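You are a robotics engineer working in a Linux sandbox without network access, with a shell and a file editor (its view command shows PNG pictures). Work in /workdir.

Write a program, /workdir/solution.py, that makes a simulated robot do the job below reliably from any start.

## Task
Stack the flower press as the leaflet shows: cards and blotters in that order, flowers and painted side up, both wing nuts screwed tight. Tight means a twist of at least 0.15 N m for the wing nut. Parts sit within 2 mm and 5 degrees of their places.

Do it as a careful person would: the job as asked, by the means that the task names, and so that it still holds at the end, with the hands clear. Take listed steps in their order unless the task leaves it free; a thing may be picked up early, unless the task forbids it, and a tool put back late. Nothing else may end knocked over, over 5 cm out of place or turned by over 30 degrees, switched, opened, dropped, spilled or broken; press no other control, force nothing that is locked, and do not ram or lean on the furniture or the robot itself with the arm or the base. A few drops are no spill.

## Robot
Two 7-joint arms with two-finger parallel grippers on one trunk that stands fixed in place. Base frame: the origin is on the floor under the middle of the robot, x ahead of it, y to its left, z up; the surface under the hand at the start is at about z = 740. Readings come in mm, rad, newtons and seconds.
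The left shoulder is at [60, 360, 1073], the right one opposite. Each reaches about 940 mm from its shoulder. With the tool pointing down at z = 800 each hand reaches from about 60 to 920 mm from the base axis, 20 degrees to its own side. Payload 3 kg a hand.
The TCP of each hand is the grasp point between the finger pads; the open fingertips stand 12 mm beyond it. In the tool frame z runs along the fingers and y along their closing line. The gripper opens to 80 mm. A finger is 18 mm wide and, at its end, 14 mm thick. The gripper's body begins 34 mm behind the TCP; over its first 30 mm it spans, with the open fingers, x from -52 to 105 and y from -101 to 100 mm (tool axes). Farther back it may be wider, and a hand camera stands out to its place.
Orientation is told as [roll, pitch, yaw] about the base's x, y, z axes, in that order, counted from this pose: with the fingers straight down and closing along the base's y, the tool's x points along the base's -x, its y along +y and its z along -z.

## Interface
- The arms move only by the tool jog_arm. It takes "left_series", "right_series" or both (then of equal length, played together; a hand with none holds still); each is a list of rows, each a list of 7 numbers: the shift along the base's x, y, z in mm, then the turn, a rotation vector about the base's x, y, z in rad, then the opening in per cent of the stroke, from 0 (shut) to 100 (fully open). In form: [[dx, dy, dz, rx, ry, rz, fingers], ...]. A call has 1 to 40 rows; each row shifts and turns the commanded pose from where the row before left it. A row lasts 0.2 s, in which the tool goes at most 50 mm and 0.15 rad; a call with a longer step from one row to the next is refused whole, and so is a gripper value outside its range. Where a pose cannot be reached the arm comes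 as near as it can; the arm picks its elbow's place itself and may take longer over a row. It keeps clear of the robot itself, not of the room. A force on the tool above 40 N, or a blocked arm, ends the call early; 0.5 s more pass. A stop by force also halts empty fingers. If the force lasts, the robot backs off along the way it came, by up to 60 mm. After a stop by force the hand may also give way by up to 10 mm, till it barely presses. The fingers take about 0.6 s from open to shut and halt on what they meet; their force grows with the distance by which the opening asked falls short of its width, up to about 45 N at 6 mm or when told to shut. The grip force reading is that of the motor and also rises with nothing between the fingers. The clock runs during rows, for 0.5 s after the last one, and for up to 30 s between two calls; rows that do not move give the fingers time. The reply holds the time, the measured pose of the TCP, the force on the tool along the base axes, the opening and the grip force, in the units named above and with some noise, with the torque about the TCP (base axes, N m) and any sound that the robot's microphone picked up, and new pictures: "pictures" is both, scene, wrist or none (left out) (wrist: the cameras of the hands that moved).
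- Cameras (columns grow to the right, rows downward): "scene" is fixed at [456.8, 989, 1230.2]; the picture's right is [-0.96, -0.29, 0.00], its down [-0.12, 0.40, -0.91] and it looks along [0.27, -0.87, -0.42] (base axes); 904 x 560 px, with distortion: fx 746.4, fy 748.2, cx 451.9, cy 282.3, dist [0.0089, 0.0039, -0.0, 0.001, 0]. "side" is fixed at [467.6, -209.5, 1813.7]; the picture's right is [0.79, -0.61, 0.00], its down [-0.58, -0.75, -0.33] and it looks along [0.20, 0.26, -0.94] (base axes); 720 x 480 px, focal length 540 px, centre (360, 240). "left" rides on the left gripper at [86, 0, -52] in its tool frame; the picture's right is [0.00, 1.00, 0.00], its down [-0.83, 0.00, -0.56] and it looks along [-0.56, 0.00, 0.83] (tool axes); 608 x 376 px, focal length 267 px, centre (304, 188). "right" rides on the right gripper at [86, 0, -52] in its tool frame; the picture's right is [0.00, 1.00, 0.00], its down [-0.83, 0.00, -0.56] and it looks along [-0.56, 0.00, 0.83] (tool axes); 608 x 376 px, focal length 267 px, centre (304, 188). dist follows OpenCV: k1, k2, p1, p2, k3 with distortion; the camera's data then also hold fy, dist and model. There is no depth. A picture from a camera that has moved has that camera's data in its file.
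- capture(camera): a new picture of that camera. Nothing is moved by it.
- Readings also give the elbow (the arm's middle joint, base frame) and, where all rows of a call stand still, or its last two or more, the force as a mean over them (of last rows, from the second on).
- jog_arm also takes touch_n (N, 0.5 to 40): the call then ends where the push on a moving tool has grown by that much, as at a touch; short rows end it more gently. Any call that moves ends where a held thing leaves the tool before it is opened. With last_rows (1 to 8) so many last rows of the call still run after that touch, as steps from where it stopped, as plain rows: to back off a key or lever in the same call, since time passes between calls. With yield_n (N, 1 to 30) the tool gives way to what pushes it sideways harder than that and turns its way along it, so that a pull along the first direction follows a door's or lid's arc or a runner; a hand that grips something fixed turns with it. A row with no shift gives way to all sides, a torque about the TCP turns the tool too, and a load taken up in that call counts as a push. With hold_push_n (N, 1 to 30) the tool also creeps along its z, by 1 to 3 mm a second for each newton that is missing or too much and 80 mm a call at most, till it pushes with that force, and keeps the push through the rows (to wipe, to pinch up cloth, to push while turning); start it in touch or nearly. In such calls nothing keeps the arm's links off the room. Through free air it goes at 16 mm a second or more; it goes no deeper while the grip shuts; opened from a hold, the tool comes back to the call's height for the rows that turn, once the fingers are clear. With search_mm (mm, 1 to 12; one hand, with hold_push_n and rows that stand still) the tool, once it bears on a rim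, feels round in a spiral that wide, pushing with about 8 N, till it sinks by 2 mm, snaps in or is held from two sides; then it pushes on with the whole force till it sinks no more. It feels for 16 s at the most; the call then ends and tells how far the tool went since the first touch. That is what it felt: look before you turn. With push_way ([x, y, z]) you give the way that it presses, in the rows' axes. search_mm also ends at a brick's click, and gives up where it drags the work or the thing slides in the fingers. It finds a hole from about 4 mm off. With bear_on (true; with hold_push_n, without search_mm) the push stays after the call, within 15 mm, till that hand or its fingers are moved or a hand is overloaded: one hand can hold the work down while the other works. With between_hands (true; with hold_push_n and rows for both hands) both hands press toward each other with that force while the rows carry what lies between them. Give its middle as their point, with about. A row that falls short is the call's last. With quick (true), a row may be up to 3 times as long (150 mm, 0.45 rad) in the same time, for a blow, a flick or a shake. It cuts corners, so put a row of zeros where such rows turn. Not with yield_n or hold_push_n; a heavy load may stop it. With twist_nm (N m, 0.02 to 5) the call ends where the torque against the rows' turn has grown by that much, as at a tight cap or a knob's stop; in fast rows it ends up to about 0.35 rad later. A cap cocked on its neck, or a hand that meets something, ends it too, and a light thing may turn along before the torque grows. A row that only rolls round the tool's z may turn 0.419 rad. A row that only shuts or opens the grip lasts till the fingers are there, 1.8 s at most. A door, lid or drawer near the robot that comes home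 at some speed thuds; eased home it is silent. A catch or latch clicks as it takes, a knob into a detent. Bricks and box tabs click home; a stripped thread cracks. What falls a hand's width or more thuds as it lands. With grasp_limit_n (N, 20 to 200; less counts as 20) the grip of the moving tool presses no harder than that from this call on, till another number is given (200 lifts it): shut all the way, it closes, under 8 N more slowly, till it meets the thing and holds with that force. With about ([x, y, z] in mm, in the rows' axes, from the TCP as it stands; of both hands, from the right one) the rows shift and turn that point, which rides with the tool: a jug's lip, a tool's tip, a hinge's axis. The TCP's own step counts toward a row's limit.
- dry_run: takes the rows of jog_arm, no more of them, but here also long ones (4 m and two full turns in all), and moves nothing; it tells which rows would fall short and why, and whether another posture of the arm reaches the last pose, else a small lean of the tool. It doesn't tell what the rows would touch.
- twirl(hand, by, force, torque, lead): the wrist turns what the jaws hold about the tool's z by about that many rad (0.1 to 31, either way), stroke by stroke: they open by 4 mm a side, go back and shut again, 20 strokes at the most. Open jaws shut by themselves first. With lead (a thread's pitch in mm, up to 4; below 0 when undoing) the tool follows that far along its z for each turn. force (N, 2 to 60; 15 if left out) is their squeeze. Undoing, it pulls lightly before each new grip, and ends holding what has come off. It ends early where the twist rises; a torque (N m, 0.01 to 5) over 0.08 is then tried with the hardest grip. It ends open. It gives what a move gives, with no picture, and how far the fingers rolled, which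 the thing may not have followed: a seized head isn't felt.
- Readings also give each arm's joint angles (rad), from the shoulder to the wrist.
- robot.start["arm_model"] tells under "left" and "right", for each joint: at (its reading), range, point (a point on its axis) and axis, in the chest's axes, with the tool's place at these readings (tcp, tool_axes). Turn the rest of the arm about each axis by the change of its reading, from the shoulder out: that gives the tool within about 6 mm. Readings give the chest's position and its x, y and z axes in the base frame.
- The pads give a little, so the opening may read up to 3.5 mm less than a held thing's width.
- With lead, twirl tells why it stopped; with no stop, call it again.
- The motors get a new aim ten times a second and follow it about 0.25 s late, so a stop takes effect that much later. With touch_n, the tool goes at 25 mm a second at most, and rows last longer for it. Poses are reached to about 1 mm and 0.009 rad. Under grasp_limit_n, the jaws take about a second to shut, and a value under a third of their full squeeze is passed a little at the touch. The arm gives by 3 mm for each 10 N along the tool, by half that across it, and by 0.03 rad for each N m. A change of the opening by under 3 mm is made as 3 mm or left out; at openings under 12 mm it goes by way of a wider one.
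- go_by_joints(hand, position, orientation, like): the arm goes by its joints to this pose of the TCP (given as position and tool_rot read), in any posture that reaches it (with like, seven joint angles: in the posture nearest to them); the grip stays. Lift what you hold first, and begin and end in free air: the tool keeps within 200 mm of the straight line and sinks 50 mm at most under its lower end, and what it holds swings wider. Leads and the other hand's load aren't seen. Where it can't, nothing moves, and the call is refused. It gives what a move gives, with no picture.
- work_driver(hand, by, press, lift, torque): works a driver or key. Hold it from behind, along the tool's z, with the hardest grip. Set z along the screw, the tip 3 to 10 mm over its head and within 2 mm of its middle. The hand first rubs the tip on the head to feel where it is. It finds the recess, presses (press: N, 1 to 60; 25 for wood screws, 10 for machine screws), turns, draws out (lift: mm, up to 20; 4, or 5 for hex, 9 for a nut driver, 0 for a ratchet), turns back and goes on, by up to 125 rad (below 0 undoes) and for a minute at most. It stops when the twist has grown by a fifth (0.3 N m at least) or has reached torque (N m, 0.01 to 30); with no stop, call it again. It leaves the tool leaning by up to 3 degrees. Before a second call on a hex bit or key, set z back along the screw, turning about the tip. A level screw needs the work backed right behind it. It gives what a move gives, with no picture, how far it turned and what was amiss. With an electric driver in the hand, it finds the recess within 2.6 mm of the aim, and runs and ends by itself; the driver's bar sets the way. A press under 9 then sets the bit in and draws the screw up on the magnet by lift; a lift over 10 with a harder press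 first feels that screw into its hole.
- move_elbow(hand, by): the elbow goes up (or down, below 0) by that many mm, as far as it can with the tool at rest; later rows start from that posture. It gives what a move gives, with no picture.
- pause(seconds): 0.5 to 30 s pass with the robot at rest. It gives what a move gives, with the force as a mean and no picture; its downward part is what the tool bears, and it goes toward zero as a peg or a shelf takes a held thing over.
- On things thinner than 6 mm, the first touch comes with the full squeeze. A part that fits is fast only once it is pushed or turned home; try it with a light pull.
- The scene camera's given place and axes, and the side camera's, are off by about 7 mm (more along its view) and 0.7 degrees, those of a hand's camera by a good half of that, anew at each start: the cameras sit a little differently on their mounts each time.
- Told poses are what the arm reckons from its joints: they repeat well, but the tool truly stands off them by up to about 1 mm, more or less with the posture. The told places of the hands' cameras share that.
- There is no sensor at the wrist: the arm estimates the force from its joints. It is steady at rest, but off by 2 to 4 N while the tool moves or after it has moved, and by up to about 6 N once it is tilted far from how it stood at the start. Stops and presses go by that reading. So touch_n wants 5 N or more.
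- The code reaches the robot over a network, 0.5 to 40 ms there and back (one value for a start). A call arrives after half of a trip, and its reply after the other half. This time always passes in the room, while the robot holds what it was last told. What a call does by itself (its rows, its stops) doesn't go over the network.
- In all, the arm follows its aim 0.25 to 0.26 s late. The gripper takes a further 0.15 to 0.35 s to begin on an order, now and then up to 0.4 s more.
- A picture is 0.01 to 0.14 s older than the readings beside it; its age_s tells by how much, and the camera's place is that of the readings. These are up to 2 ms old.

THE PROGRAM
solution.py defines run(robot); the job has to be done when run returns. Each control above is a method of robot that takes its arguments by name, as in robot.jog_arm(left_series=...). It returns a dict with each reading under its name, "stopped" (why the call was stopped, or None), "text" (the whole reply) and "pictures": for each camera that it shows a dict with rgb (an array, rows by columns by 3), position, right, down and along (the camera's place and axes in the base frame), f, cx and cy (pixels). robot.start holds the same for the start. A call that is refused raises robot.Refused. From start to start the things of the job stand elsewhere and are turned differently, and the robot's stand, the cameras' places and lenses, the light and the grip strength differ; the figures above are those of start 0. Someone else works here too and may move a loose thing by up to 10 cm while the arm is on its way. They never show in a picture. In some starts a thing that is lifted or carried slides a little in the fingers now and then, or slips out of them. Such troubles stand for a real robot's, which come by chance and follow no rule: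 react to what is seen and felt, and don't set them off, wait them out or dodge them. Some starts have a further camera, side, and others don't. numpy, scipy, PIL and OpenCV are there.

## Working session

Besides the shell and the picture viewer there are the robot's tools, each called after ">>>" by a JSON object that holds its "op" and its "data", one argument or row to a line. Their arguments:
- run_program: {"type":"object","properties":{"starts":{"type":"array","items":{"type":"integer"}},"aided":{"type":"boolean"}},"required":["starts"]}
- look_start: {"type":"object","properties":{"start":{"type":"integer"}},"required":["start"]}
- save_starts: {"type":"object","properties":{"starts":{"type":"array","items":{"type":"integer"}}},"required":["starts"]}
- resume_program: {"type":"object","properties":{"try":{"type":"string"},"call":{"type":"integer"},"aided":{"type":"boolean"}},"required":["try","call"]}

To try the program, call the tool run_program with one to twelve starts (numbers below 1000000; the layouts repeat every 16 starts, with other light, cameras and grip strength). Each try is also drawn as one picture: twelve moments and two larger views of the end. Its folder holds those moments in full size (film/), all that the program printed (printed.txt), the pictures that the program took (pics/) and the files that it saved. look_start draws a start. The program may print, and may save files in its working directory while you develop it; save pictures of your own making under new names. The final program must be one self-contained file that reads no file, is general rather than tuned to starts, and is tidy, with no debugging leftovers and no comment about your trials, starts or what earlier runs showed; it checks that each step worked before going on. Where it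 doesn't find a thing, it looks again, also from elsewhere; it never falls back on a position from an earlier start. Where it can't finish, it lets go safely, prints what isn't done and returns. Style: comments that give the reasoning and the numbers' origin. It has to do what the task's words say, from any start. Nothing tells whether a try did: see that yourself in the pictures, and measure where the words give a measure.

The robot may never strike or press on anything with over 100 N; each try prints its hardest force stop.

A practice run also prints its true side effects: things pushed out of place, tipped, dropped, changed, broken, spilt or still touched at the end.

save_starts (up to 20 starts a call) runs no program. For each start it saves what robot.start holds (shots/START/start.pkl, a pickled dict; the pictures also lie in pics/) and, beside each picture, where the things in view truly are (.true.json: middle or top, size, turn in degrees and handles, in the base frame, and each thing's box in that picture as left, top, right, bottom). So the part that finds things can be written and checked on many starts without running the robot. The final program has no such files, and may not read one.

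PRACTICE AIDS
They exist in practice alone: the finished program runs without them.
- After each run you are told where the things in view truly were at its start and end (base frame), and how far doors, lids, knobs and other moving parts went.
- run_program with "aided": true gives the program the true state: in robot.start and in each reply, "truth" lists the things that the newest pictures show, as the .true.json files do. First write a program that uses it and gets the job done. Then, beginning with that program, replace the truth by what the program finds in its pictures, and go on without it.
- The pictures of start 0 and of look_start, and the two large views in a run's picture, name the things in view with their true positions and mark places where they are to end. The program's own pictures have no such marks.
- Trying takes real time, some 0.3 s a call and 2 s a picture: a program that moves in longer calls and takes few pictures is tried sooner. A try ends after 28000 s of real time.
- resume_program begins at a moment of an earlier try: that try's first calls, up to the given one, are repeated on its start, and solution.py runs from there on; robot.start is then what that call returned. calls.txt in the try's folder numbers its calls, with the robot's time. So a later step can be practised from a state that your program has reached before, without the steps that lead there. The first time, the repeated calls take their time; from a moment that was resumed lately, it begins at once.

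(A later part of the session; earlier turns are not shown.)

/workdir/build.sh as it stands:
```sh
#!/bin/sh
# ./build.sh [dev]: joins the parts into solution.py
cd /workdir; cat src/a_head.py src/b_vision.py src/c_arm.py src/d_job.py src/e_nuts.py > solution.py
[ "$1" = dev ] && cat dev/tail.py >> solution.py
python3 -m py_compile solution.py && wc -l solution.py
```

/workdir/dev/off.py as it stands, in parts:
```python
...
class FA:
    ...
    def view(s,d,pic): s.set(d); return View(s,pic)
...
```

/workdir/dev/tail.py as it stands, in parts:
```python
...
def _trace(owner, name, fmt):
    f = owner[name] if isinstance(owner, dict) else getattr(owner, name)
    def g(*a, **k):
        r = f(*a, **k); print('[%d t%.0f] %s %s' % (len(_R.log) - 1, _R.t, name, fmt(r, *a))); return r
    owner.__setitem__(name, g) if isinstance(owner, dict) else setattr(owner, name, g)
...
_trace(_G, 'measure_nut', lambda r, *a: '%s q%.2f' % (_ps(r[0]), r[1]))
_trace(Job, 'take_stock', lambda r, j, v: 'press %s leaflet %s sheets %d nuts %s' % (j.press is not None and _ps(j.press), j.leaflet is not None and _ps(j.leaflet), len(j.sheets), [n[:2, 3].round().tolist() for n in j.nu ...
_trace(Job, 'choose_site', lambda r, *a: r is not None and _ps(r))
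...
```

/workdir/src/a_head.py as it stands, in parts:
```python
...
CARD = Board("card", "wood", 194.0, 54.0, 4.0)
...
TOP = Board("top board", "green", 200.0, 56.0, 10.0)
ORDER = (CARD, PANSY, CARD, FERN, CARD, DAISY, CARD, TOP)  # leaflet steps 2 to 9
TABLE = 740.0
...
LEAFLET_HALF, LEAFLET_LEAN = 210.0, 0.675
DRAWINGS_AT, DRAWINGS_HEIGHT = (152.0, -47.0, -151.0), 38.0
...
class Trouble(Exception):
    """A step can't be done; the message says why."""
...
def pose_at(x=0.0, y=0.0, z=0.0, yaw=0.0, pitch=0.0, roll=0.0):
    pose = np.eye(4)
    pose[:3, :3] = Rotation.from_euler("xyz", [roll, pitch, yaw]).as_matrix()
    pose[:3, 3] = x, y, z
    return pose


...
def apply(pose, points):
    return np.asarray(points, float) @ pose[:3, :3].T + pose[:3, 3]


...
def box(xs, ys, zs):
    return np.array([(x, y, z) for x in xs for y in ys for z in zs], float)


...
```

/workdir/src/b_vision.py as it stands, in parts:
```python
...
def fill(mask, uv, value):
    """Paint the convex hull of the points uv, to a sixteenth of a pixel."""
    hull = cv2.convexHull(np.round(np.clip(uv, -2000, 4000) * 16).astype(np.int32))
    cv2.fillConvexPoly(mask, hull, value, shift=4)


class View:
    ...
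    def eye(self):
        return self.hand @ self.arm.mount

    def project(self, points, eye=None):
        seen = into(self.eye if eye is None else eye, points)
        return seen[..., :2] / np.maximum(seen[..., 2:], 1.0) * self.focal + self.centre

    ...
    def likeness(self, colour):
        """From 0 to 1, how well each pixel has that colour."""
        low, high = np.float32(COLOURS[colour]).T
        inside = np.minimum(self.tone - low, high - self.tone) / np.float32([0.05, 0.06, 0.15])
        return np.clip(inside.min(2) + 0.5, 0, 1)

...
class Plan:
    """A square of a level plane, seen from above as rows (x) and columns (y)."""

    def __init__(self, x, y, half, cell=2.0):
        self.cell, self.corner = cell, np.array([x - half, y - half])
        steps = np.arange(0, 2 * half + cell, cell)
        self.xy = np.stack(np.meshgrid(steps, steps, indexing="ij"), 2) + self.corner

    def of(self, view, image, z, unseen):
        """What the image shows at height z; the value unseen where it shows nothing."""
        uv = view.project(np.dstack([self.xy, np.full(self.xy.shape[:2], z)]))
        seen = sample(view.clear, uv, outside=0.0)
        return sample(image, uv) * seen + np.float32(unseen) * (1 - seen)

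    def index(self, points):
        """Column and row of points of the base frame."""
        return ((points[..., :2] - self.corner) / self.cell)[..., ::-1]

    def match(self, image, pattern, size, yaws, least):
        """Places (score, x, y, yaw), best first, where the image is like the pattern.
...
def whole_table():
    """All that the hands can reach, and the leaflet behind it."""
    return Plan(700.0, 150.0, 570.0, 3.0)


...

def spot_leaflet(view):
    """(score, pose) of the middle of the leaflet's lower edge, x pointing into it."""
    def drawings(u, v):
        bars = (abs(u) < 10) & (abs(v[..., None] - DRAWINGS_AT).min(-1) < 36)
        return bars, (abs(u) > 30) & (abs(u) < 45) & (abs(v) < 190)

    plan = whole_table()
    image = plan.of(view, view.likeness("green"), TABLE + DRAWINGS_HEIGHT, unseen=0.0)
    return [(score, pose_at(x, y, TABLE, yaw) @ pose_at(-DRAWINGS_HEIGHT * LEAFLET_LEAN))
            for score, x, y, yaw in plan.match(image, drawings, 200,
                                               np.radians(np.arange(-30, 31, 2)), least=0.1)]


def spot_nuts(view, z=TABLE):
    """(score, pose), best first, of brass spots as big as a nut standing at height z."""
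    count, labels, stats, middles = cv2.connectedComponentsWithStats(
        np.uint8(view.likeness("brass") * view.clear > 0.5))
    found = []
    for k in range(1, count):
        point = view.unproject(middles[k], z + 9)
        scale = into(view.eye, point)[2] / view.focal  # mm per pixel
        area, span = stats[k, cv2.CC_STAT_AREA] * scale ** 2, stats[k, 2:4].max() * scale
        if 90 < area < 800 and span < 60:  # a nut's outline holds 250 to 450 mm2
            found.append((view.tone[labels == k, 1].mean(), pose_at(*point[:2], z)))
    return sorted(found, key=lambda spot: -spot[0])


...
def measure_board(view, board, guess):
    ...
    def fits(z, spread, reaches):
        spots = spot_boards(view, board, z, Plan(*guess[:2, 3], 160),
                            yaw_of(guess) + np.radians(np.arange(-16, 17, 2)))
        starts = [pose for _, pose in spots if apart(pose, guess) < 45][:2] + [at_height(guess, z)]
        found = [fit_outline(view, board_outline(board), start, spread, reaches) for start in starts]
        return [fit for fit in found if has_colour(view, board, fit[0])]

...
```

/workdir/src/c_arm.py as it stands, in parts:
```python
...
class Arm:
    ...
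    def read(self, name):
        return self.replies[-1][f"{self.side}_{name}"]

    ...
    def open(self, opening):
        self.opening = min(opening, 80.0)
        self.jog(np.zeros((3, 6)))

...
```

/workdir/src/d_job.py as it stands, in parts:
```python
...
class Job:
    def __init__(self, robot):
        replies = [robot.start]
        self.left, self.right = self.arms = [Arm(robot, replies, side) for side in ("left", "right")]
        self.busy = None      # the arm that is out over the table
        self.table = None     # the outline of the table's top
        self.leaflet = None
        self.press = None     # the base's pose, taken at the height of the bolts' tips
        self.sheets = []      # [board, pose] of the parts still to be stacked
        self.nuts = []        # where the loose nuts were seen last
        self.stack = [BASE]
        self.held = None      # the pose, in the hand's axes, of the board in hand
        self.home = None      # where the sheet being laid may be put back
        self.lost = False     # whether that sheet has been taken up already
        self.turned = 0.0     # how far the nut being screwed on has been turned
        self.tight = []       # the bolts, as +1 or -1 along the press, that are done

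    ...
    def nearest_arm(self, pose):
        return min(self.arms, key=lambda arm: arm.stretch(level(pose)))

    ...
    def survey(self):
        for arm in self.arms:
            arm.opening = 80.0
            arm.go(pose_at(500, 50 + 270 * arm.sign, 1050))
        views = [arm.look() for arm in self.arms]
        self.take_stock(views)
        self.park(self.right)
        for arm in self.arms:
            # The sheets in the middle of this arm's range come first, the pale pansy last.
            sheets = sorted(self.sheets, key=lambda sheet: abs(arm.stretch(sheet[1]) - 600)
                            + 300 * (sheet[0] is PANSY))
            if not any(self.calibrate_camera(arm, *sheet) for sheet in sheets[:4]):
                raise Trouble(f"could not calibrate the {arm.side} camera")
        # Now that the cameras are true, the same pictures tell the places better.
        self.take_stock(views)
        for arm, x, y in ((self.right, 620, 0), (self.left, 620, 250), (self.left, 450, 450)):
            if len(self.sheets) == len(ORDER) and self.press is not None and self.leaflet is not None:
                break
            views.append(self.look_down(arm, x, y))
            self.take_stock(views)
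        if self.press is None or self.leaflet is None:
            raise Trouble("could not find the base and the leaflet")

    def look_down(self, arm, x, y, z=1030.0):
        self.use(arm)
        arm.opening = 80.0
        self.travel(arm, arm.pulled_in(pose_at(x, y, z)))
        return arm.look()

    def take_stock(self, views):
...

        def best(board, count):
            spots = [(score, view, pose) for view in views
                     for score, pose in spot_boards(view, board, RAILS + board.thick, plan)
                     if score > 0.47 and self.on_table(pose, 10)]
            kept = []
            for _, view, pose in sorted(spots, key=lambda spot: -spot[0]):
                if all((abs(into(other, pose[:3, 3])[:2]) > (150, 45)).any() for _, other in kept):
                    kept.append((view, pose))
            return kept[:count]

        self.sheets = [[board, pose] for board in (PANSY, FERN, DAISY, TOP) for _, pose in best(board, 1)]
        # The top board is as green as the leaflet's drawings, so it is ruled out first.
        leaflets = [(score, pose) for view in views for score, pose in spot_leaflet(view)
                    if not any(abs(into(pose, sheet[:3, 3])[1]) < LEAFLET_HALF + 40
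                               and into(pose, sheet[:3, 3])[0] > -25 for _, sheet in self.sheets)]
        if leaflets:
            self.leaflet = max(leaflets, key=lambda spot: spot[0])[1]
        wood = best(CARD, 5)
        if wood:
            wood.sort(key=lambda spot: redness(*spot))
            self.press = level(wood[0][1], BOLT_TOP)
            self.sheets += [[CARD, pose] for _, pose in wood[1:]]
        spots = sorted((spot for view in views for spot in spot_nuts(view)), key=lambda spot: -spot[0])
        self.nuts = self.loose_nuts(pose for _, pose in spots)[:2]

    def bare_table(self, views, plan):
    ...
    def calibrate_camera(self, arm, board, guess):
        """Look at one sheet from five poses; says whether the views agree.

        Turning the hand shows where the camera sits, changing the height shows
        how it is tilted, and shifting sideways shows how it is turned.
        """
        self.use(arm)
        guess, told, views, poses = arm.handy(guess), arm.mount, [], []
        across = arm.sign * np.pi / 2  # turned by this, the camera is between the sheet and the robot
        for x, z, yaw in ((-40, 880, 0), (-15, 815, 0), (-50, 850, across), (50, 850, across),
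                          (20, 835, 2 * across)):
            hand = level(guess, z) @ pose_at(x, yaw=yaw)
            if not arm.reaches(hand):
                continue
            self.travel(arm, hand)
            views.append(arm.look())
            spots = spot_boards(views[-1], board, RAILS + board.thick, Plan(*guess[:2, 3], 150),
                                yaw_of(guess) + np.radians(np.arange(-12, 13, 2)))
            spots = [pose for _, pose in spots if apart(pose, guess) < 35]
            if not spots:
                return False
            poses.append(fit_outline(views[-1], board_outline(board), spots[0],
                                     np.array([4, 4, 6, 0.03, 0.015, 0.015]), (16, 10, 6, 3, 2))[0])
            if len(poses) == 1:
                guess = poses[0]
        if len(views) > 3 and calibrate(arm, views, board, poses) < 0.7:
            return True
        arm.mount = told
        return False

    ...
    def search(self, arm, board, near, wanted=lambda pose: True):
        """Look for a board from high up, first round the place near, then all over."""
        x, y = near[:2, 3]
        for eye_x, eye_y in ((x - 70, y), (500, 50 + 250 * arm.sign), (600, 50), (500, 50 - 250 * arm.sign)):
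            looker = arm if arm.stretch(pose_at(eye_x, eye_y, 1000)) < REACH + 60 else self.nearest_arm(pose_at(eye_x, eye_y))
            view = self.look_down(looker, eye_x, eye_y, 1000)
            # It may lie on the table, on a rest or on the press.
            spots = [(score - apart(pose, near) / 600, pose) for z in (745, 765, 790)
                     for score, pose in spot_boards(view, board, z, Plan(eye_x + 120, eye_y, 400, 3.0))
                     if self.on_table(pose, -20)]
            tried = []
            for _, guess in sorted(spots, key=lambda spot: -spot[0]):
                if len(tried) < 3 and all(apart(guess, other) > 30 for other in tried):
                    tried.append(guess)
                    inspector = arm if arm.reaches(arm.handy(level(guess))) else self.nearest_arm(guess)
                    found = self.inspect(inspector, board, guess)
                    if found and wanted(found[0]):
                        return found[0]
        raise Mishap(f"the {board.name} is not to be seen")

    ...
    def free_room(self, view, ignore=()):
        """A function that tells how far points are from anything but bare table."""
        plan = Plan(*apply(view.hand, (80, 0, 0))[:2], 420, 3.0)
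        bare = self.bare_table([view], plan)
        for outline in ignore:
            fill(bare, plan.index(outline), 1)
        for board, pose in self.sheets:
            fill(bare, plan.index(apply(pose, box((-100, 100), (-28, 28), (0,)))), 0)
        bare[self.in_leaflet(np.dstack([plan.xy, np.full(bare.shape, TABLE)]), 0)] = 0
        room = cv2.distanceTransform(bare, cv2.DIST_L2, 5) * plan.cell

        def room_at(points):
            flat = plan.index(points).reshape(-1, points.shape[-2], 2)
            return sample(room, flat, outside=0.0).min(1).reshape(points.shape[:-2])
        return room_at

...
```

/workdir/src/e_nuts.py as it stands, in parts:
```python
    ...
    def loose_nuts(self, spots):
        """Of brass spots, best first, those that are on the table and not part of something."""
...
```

View /workdir/pics/m1.png

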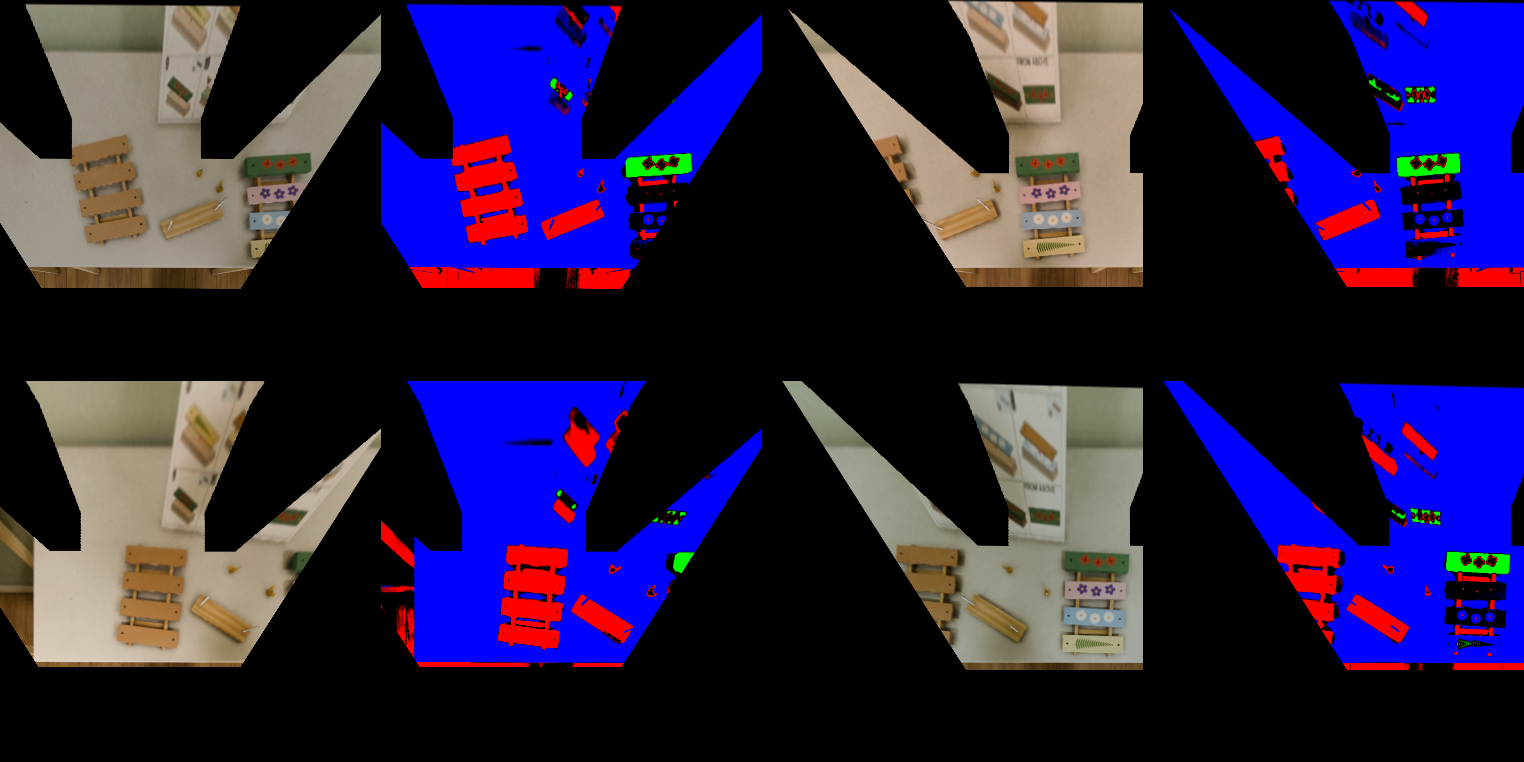

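```bash
cd /workdir; python3 - <<'E'
s=open('src/b_vision.py').read()
s=s.replace('''    """A square of a level plane, seen from above as rows (x) and columns (y)."""

    def __init__(self, x, y, half, cell=2.0):
        self.cell, self.corner = cell, np.array([x - half, y - half])
        steps = np.arange(0, 2 * half + cell, cell)
        self.xy = np.stack(np.meshgrid(steps, steps, indexing="ij"), 2) + self.corner
''','''    """A rectangle of a level plane, seen from above as rows (x) and columns (y)."""

    def __init__(self, x, y, half_x, half_y, cell):
        self.cell, self.corner = cell, np.array([x - half_x, y - half_y])
        steps = [np.arange(0, 2 * half + cell, cell) for half in (half_x, half_y)]
        self.xy = np.stack(np.meshgrid(*steps, indexing="ij"), 2) + self.corner
''')
s=s.replace('''    return Plan(700.0, 150.0, 570.0, 3.0)
''','''    return Plan(700, 160, 360, 600, 3.0)


def around(pose):
    return Plan(*pose[:2, 3], 160, 160, 2.0)
''').replace("Plan(*guess[:2, 3], 160),","around(guess),")
a=s.index('def spot_leaflet'); b=s.index('def spot_nuts')
s=s[:a]+'''def spot_leaflet(view, top_boards):
    """The middle of the leaflet's lower edge, x pointing into it; None if it isn't seen."""
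    def drawings(u, v):
        bars = (abs(u) < 10) & (abs(v[..., None] - DRAWINGS_AT).min(-1) < 40)
        return bars, (abs(u) > 30) & (abs(u) < 45) & (abs(v) < 190)

    green = view.likeness("green")
    for pose in top_boards:  # as green as its drawings
        fill(green, view.project(apply(pose, box((-120, 120), (-48, 48), (0,)))), 0)
    plan = whole_table()
    image = plan.of(view, green, TABLE + DRAWINGS_HEIGHT, unseen=0.0)
    image[plan.xy[..., 0] < view.eye[0, 3] + 120] = 0  # the fern is green, too
    for _, x, y, yaw in plan.match(image, drawings, 200, np.radians(np.arange(-26, 27, 2)), least=0.2):
        return pose_at(x, y, TABLE, yaw) @ pose_at(-DRAWINGS_HEIGHT * LEAFLET_LEAN)
    return None


'''+s[b:]
open('src/b_vision.py','w').write(s)
s=open('src/d_job.py').read()
s=s.replace("Plan(*guess[:2, 3], 150),","around(guess),").replace("Plan(eye_x + 120, eye_y, 400, 3.0)","Plan(eye_x + 120, eye_y, 300, 400, 3.0)").replace("plan = Plan(*apply(view.hand, (80, 0, 0))[:2], 420, 3.0)","plan = whole_table()")
a=s.index('        # Now that the cameras are true'); b=s.index('    def look_down')
s=s[:a]+'''        # The fingers hide the back of the table from the first two places.  With the
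        # cameras now true, the first pictures also tell the places better.
        for x, y in ((710, 100), (710, 280), (640, -100), (450, 100), (450, 480)):
            views.append(self.look_down(self.nearest_arm(pose_at(x, y)), x, y))
            self.take_stock(views)
            if self.leaflet is None:
                self.leaflet = spot_leaflet(views[-1], [pose for board, pose in self.sheets if board is TOP])
            if len(self.sheets) == len(ORDER) and self.leaflet is not None:
                break
        if self.press is None or self.leaflet is None:
            raise Trouble("could not find the base and the leaflet")
        spots = sorted((spot for view in views for spot in spot_nuts(view)), key=lambda spot: -spot[0])
        self.nuts = self.loose_nuts(pose for _, pose in spots)[:2]

'''+s[b:]
a=s.index("        # The top board is as green"); b=s.index("        wood = best(CARD, 5)")
s=s[:a]+s[b:]
s=s.replace("        self.leaflet = None\n\n        def best","\n        def best")
s=s.replace('''for _, pose in wood[1:]]
        spots = sorted((spot for view in views for spot in spot_nuts(view)), key=lambda spot: -spot[0])
        self.nuts = self.loose_nuts(pose for _, pose in spots)[:2]
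''','''for _, pose in wood[1:]]
''')
open('src/d_job.py','w').write(s)
s=open('dev/tail.py').read()
s=s.replace("_trace(Job, 'take_stock'","_trace(Job, 'survey'").replace("lambda r, j, v: 'press","lambda r, j: 'press")
open('dev/tail.py','w').write(s)
E
./build.sh dev
```

```text
1503 solution.py
```

>>> {"op": "run_program", "data": {
  "starts": [0,4],
  "aided": true
}}

```text
start 0: the program ran to its end; ended at 606 s after 395 calls; force stops 0; side effects: none; picture: runs/014_start0/film.png
truly, at the start (base frame, mm): press base middle [632.0, 134.0, 768.0], turned -67.0 degrees; press card middle [595.0, 379.0, 756.0], turned -79.0 degrees; pansy blotter middle [713.0, -140.0, 755.0], turned -84.0 degrees; press card middle [679.0, 398.0, 756.0], turned -78.0 degrees; fern blotter middle [541.0, -152.0, 755.0], turned -85.0 degrees; press card middle [763.0, 416.0, 756.0], turned -77.0 degrees; daisy blotter middle [627.0, -146.0, 755.0], turned -87.0 degrees; press card middle [847.0, 435.0, 756.0], turned -76.0 degrees; top board middle [799.0, -134.0, 759.0], turned -86.0 degrees; wing nut middle [737.0, 39.0, 750.0], turned 9.0 degrees; wing nut middle [788.0, 105.0, 750.0], turned -30.0 degrees; drying rest middle [670.0, -143.0, 747.0], turned -86.0 degrees; drying rest middle [721.0, 407.0, 747.0], turned -77.0 degrees
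truly, at the end (base frame, mm): press base middle [632.0, 133.0, 768.0], turned -67.0 degrees; press card middle [633.0, 132.0, 754.0], turned -67.0 degrees; pansy blotter middle [633.0, 132.0, 757.0], turned -67.0 degrees; press card middle [631.0, 134.0, 761.0], turned -68.0 degrees; fern blotter middle [632.0, 134.0, 764.0], turned -67.0 degrees; press card middle [633.0, 133.0, 767.0], turned -67.0 degrees; daisy blotter middle [633.0, 133.0, 771.0], turned -68.0 degrees; press card middle [632.0, 133.0, 774.0], turned -67.0 degrees; top board middle [632.0, 133.0, 781.0], turned -67.0 degrees; wing nut middle [737.0, 39.0, 750.0], turned 9.0 degrees; wing nut middle [601.0, 209.0, 802.0], turned -120.0 degrees; drying rest middle [721.0, 407.0, 747.0], turned -77.0 degrees
 t0.0) q0.32
[374 t570] measure_nut (646.6,-91.2,740.0 y23.1 t0.0) q0.33
[374 t570] measure_nut (749.0,-87.2,740.0 y51.3 t0.0) q0.31
[374 t570] measure_nut (590.1,429.9,740.0 y-3.2 t0.0) q0.31
[374 t570] measure_nut (603.6,207.6,786.4 y60.4 t0.0) q0.63
Trying again to screw a wing nut on: the nut is not where it was.
[380 t579] measure_board top board (631.5,133.4,786.7 y-67.4 t0.3) q0.84
[380 t579] locate_bolts left (631.7,132.9,797.0 y-67.4 t0.0) off [[-81.4, -0.1], [82.6, 0.0]]
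[382 t584] measure_nut (631.6,207.4,740.0 y66.3 t0.0) q0.59
[382 t584] measure_nut (736.7,38.0,740.0 y-167.5 t0.0) q0.41
[382 t584] measure_nut (626.7,435.6,740.0 y3.1 t0.0) q0.35
[382 t584] measure_nut (788.1,474.1,740.0 y7.6 t0.0) q0.34
[382 t584] measure_nut (803.9,-80.4,740.0 y28.8 t0.0) q0.37
[382 t584] measure_nut (761.2,-180.9,740.0 y6.9 t0.0) q0.40
[382 t584] measure_nut (628.2,-93.0,740.0 y25.3 t0.0) q0.44
[382 t584] measure_nut (648.6,-90.4,740.0 y23.5 t0.0) q0.33
[382 t584] measure_nut (805.8,-191.0,740.0 y36.3 t0.0) q0.47
[382 t584] measure_nut (727.5,-85.5,740.0 y16.2 t0.0) q0.24
[382 t584] measure_nut (675.1,-89.2,740.0 y29.4 t0.0) q0.32
[382 t584] measure_nut (787.4,-192.1,740.0 y33.1 t0.0) q0.28
[382 t584] measure_nut (590.0,429.8,740.0 y-2.2 t0.0) q0.30
[382 t584] measure_nut (603.9,207.7,786.4 y59.3 t0.0) q0.66
Trying again to screw a wing nut on: the nut is not where it was.
[388 t593] measure_board top board (631.8,133.1,786.9 y-67.3 t0.2) q0.87
[388 t593] locate_bolts left (631.9,132.6,797.0 y-67.2 t0.0) off [[-81.5, -0.3], [82.5, -0.0]]
[390 t596] measure_nut (632.4,206.8,740.0 y64.7 t0.0) q0.60
[390 t596] measure_nut (736.7,37.4,740.0 y10.3 t0.0) q0.42
[390 t596] measure_nut (763.0,469.8,740.0 y165.6 t0.0) q0.34
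[390 t596] measure_nut (761.1,-183.4,740.0 y15.0 t0.0) q0.41
[390 t596] measure_nut (806.1,-80.5,740.0 y27.8 t0.0) q0.37
[390 t596] measure_nut (628.4,434.7,740.0 y4.0 t0.0) q0.35
[390 t596] measure_nut (627.1,-93.0,740.0 y22.2 t0.0) q0.45
[390 t596] measure_nut (675.5,-90.1,740.0 y28.1 t0.0) q0.31
[390 t596] measure_nut (806.2,-191.6,740.0 y37.0 t0.0) q0.48
[390 t596] measure_nut (727.1,-86.4,740.0 y19.5 t0.0) q0.24
[390 t596] measure_nut (785.7,-192.4,740.0 y30.0 t0.0) q0.28
[390 t596] measure_nut (649.4,-91.6,740.0 y22.9 t0.0) q0.33
[390 t596] measure_nut (603.9,207.3,786.4 y60.0 t0.0) q0.64
Trying again to screw a wing nut on: the nut is not where it was.
Stopped: could not screw a wing nut on.  Not done: wing nut, wing nut.
END t=606 calls=396

start 4: the program ran to its end; ended at 145 s after 40 calls; force stops 0; side effects: none; picture: runs/014_start4/film.png
truly, at the start (base frame, mm): press base middle [703.0, 131.0, 768.0], turned -69.0 degrees; press card middle [633.0, 431.0, 756.0], turned -103.0 degrees; pansy blotter middle [812.0, -190.0, 755.0], turned -99.0 degrees; press card middle [718.0, 414.0, 756.0], turned -102.0 degrees; fern blotter middle [643.0, -158.0, 755.0], turned -100.0 degrees; press card middle [802.0, 398.0, 756.0], turned -101.0 degrees; daisy blotter middle [727.0, -174.0, 755.0], turned -102.0 degrees; press card middle [886.0, 381.0, 756.0], turned -100.0 degrees; top board middle [896.0, -207.0, 759.0], turned -101.0 degrees; wing nut middle [573.0, 117.0, 750.0], turned -22.0 degrees; wing nut middle [662.0, -11.0, 750.0], turned 54.0 degrees; drying rest middle [769.0, -182.0, 747.0], turned -101.0 degrees; drying rest middle [760.0, 406.0, 747.0], turned -101.0 degrees
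truly, at the end (base frame, mm): press base middle [703.0, 131.0, 768.0], turned -69.0 degrees; press card middle [633.0, 431.0, 756.0], turned -103.0 degrees; pansy blotter middle [812.0, -190.0, 755.0], turned -99.0 degrees; press card middle [718.0, 414.0, 756.0], turned -102.0 degrees; fern blotter middle [643.0, -158.0, 755.0], turned -100.0 degrees; press card middle [802.0, 398.0, 756.0], turned -101.0 degrees; daisy blotter middle [727.0, -174.0, 755.0], turned -102.0 degrees; press card middle [886.0, 381.0, 756.0], turned -100.0 degrees; top board middle [896.0, -207.0, 759.0], turned -101.0 degrees; wing nut middle [573.0, 117.0, 750.0], turned -22.0 degrees; wing nut middle [662.0, -11.0, 750.0], turned 54.0 degrees; drying rest middle [760.0, 406.0, 747.0], turned -101.0 degrees
[16 t24] calibrate left 0.34 [-79.    1.2  49.1]
[26 t39] calibrate right 0.16 [-84.7  -3.6  53.2]
Stopped: could not find the base and the leaflet.  Not done: card, pansy blotter, card, fern blotter, card, daisy blotter, card, top board, wing nut, wing nut.
END t=145 calls=41
```

```bash
cd /workdir && cat build.sh && wc -l src/*.py dev/*.py && cat src/a_head.py
```

```text
#!/bin/sh
# ./build.sh [dev]: joins the parts into solution.py
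cd /workdir; cat src/a_head.py src/b_vision.py src/c_arm.py src/d_job.py src/e_nuts.py > solution.py
[ "$1" = dev ] && cat dev/tail.py >> solution.py
python3 -m py_compile solution.py && wc -l solution.py
   136 src/a_head.py
   418 src/b_vision.py
   160 src/c_arm.py
   509 src/d_job.py
   244 src/e_nuts.py
    32 dev/base.py
    28 dev/col.py
    29 dev/e1.py
    36 dev/e2.py
    13 dev/e3.py
    18 dev/e4.py
    17 dev/e5.py
    73 dev/fit0.py
     8 dev/mont.py
     8 dev/nutlib.py
    21 dev/off.py
    34 dev/t_coarse.py
    38 dev/t_fine.py
    64 dev/t_geo.py
    11 dev/t_leaf.py
    11 dev/t_stock.py
    36 dev/tail.py
  1944 total
"""Stack the flower press as its leaflet shows and screw both wing nuts tight.

The holes clear the bolts by 0.7 mm, but the hand cameras sit several mm off
their told places.  So each hand first calibrates its camera on a sheet.  From
then on a part is found by its colour, measured by its outline just before it
is taken, measured again in the hand, and checked once it has been put down.

Units are mm, rad, N and N m.  A pose is a 4 x 4 matrix in the base frame.  A
hand's pose has its origin at the TCP, z up toward the wrist, y along the
closing line and x pointing away from the camera.  A board's pose has its
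origin in the middle of the top face and x along the length; a nut's has it
under the flange and x along the wings.
"""
from collections import namedtuple
from functools import cached_property

import cv2
import numpy as np
from scipy.optimize import least_squares
from scipy.spatial.transform import Rotation

# ------------------------------------------------------------------ the parts
# All sizes were measured on the parts.

Board = namedtuple("Board", "name colour length width thick")
BASE = Board("base", "wood", 200.0, 60.0, 12.0)
CARD = Board("card", "wood", 194.0, 54.0, 4.0)
PANSY = Board("pansy blotter", "pink", 194.0, 54.0, 3.0)
FERN = Board("fern blotter", "yellow", 194.0, 54.0, 3.0)
DAISY = Board("daisy blotter", "blue", 194.0, 54.0, 3.0)
TOP = Board("top board", "green", 200.0, 56.0, 10.0)
ORDER = (CARD, PANSY, CARD, FERN, CARD, DAISY, CARD, TOP)  # leaflet steps 2 to 9

TABLE = 740.0
RAILS = TABLE + 14.0     # the sheets lie on drying rests of this height
BOLT_X = 82.0            # bolts and holes lie this far from a board's middle
BOLT_R = 3.0
BOLT_TOP = TABLE + 57.0
HOLE_R = 3.72
NUT_HEIGHT = 20.0
# A wing's outline as (distance from the axis, height over the flange's foot).
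WING = ((4.6, 4.4), (10.3, 3.5), (15.3, 10.3), (15.9, 15.8), (14.8, 18.7),
        (13.2, 18.6), (9.5, 14.5), (7.5, 11.0))

# The leaflet is 420 mm wide and leans back by 0.675 mm for each mm of height.
# Its bottom row has three green drawings, 38 mm over the table, at these
# places to the left of its middle.
LEAFLET_HALF, LEAFLET_LEAN = 210.0, 0.675
DRAWINGS_AT, DRAWINGS_HEIGHT = (152.0, -47.0, -151.0), 38.0

# Colours as ranges of log(R/G), log(G/B) and log(G), each less the table's own
# value in the same picture, which takes out the camera's cast and exposure.
COLOURS = {
    "wood": ((0.11, 0.50), (0.20, 1.10), (-1.00, 0.05)),
    "pink": ((0.07, 0.40), (-0.30, 0.04), (-0.90, 0.40)),
    "yellow": ((-0.10, 0.12), (0.10, 0.90), (-0.30, 0.50)),
    "blue": ((-0.55, -0.09), (-0.45, -0.05), (-0.90, 0.40)),
    "green": ((-0.90, -0.17), (0.12, 1.00), (-1.80, -0.10)),
    "brass": ((0.05, 0.70), (0.80, 4.00), (-1.30, 0.20)),
    "table": ((-0.08, 0.10), (-0.10, 0.24), (-0.75, 0.40)),
}


class Mishap(Exception):
    """A step went wrong in a way that a fresh look and a new try may mend."""


class Trouble(Exception):
    """A step can't be done; the message says why."""


# ------------------------------------------------------------------- geometry

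def pose_at(x=0.0, y=0.0, z=0.0, yaw=0.0, pitch=0.0, roll=0.0):
    pose = np.eye(4)
    pose[:3, :3] = Rotation.from_euler("xyz", [roll, pitch, yaw]).as_matrix()
    pose[:3, 3] = x, y, z
    return pose


def shifted(pose, x=0.0, y=0.0, z=0.0):
    """The pose, shifted along the base frame's axes."""
    return pose_at(x, y, z) @ pose


def at_height(pose, z):
    return shifted(pose, z=z - pose[2, 3])


def level(pose, z=None):
    """The pose without its tilt, and at height z if that is given."""
    return pose_at(*pose[:2, 3], pose[2, 3] if z is None else z, yaw_of(pose))


def yaw_of(pose):
    return np.arctan2(pose[1, 0] - pose[0, 1], pose[0, 0] + pose[1, 1])


def tilt_of(pose):
    return np.arccos(np.clip(pose[2, 2], -1.0, 1.0))


def wrap(angle, period=2 * np.pi):
    return (angle + period / 2) % period - period / 2


def facing(pose, yaw):
    """Of a two-ended part's two poses, the one whose x is nearer to yaw."""
    if np.cos(yaw_of(pose) - yaw) < 0:
        return pose @ pose_at(yaw=np.pi)
    return pose


def apply(pose, points):
    return np.asarray(points, float) @ pose[:3, :3].T + pose[:3, 3]


def into(pose, points):
    """Points of the base frame, told in the pose's own axes."""
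    return (np.asarray(points, float) - pose[:3, 3]) @ pose[:3, :3]


def apart(a, b):
    """The level distance between two poses."""
    return np.linalg.norm(a[:2, 3] - b[:2, 3])


def box(xs, ys, zs):
    return np.array([(x, y, z) for x in xs for y in ys for z in zs], float)


def circle(radius, z, count=24):
    angle = np.arange(count) * 2 * np.pi / count
    return np.c_[radius * np.cos(angle), radius * np.sin(angle), np.full(count, z)]
```

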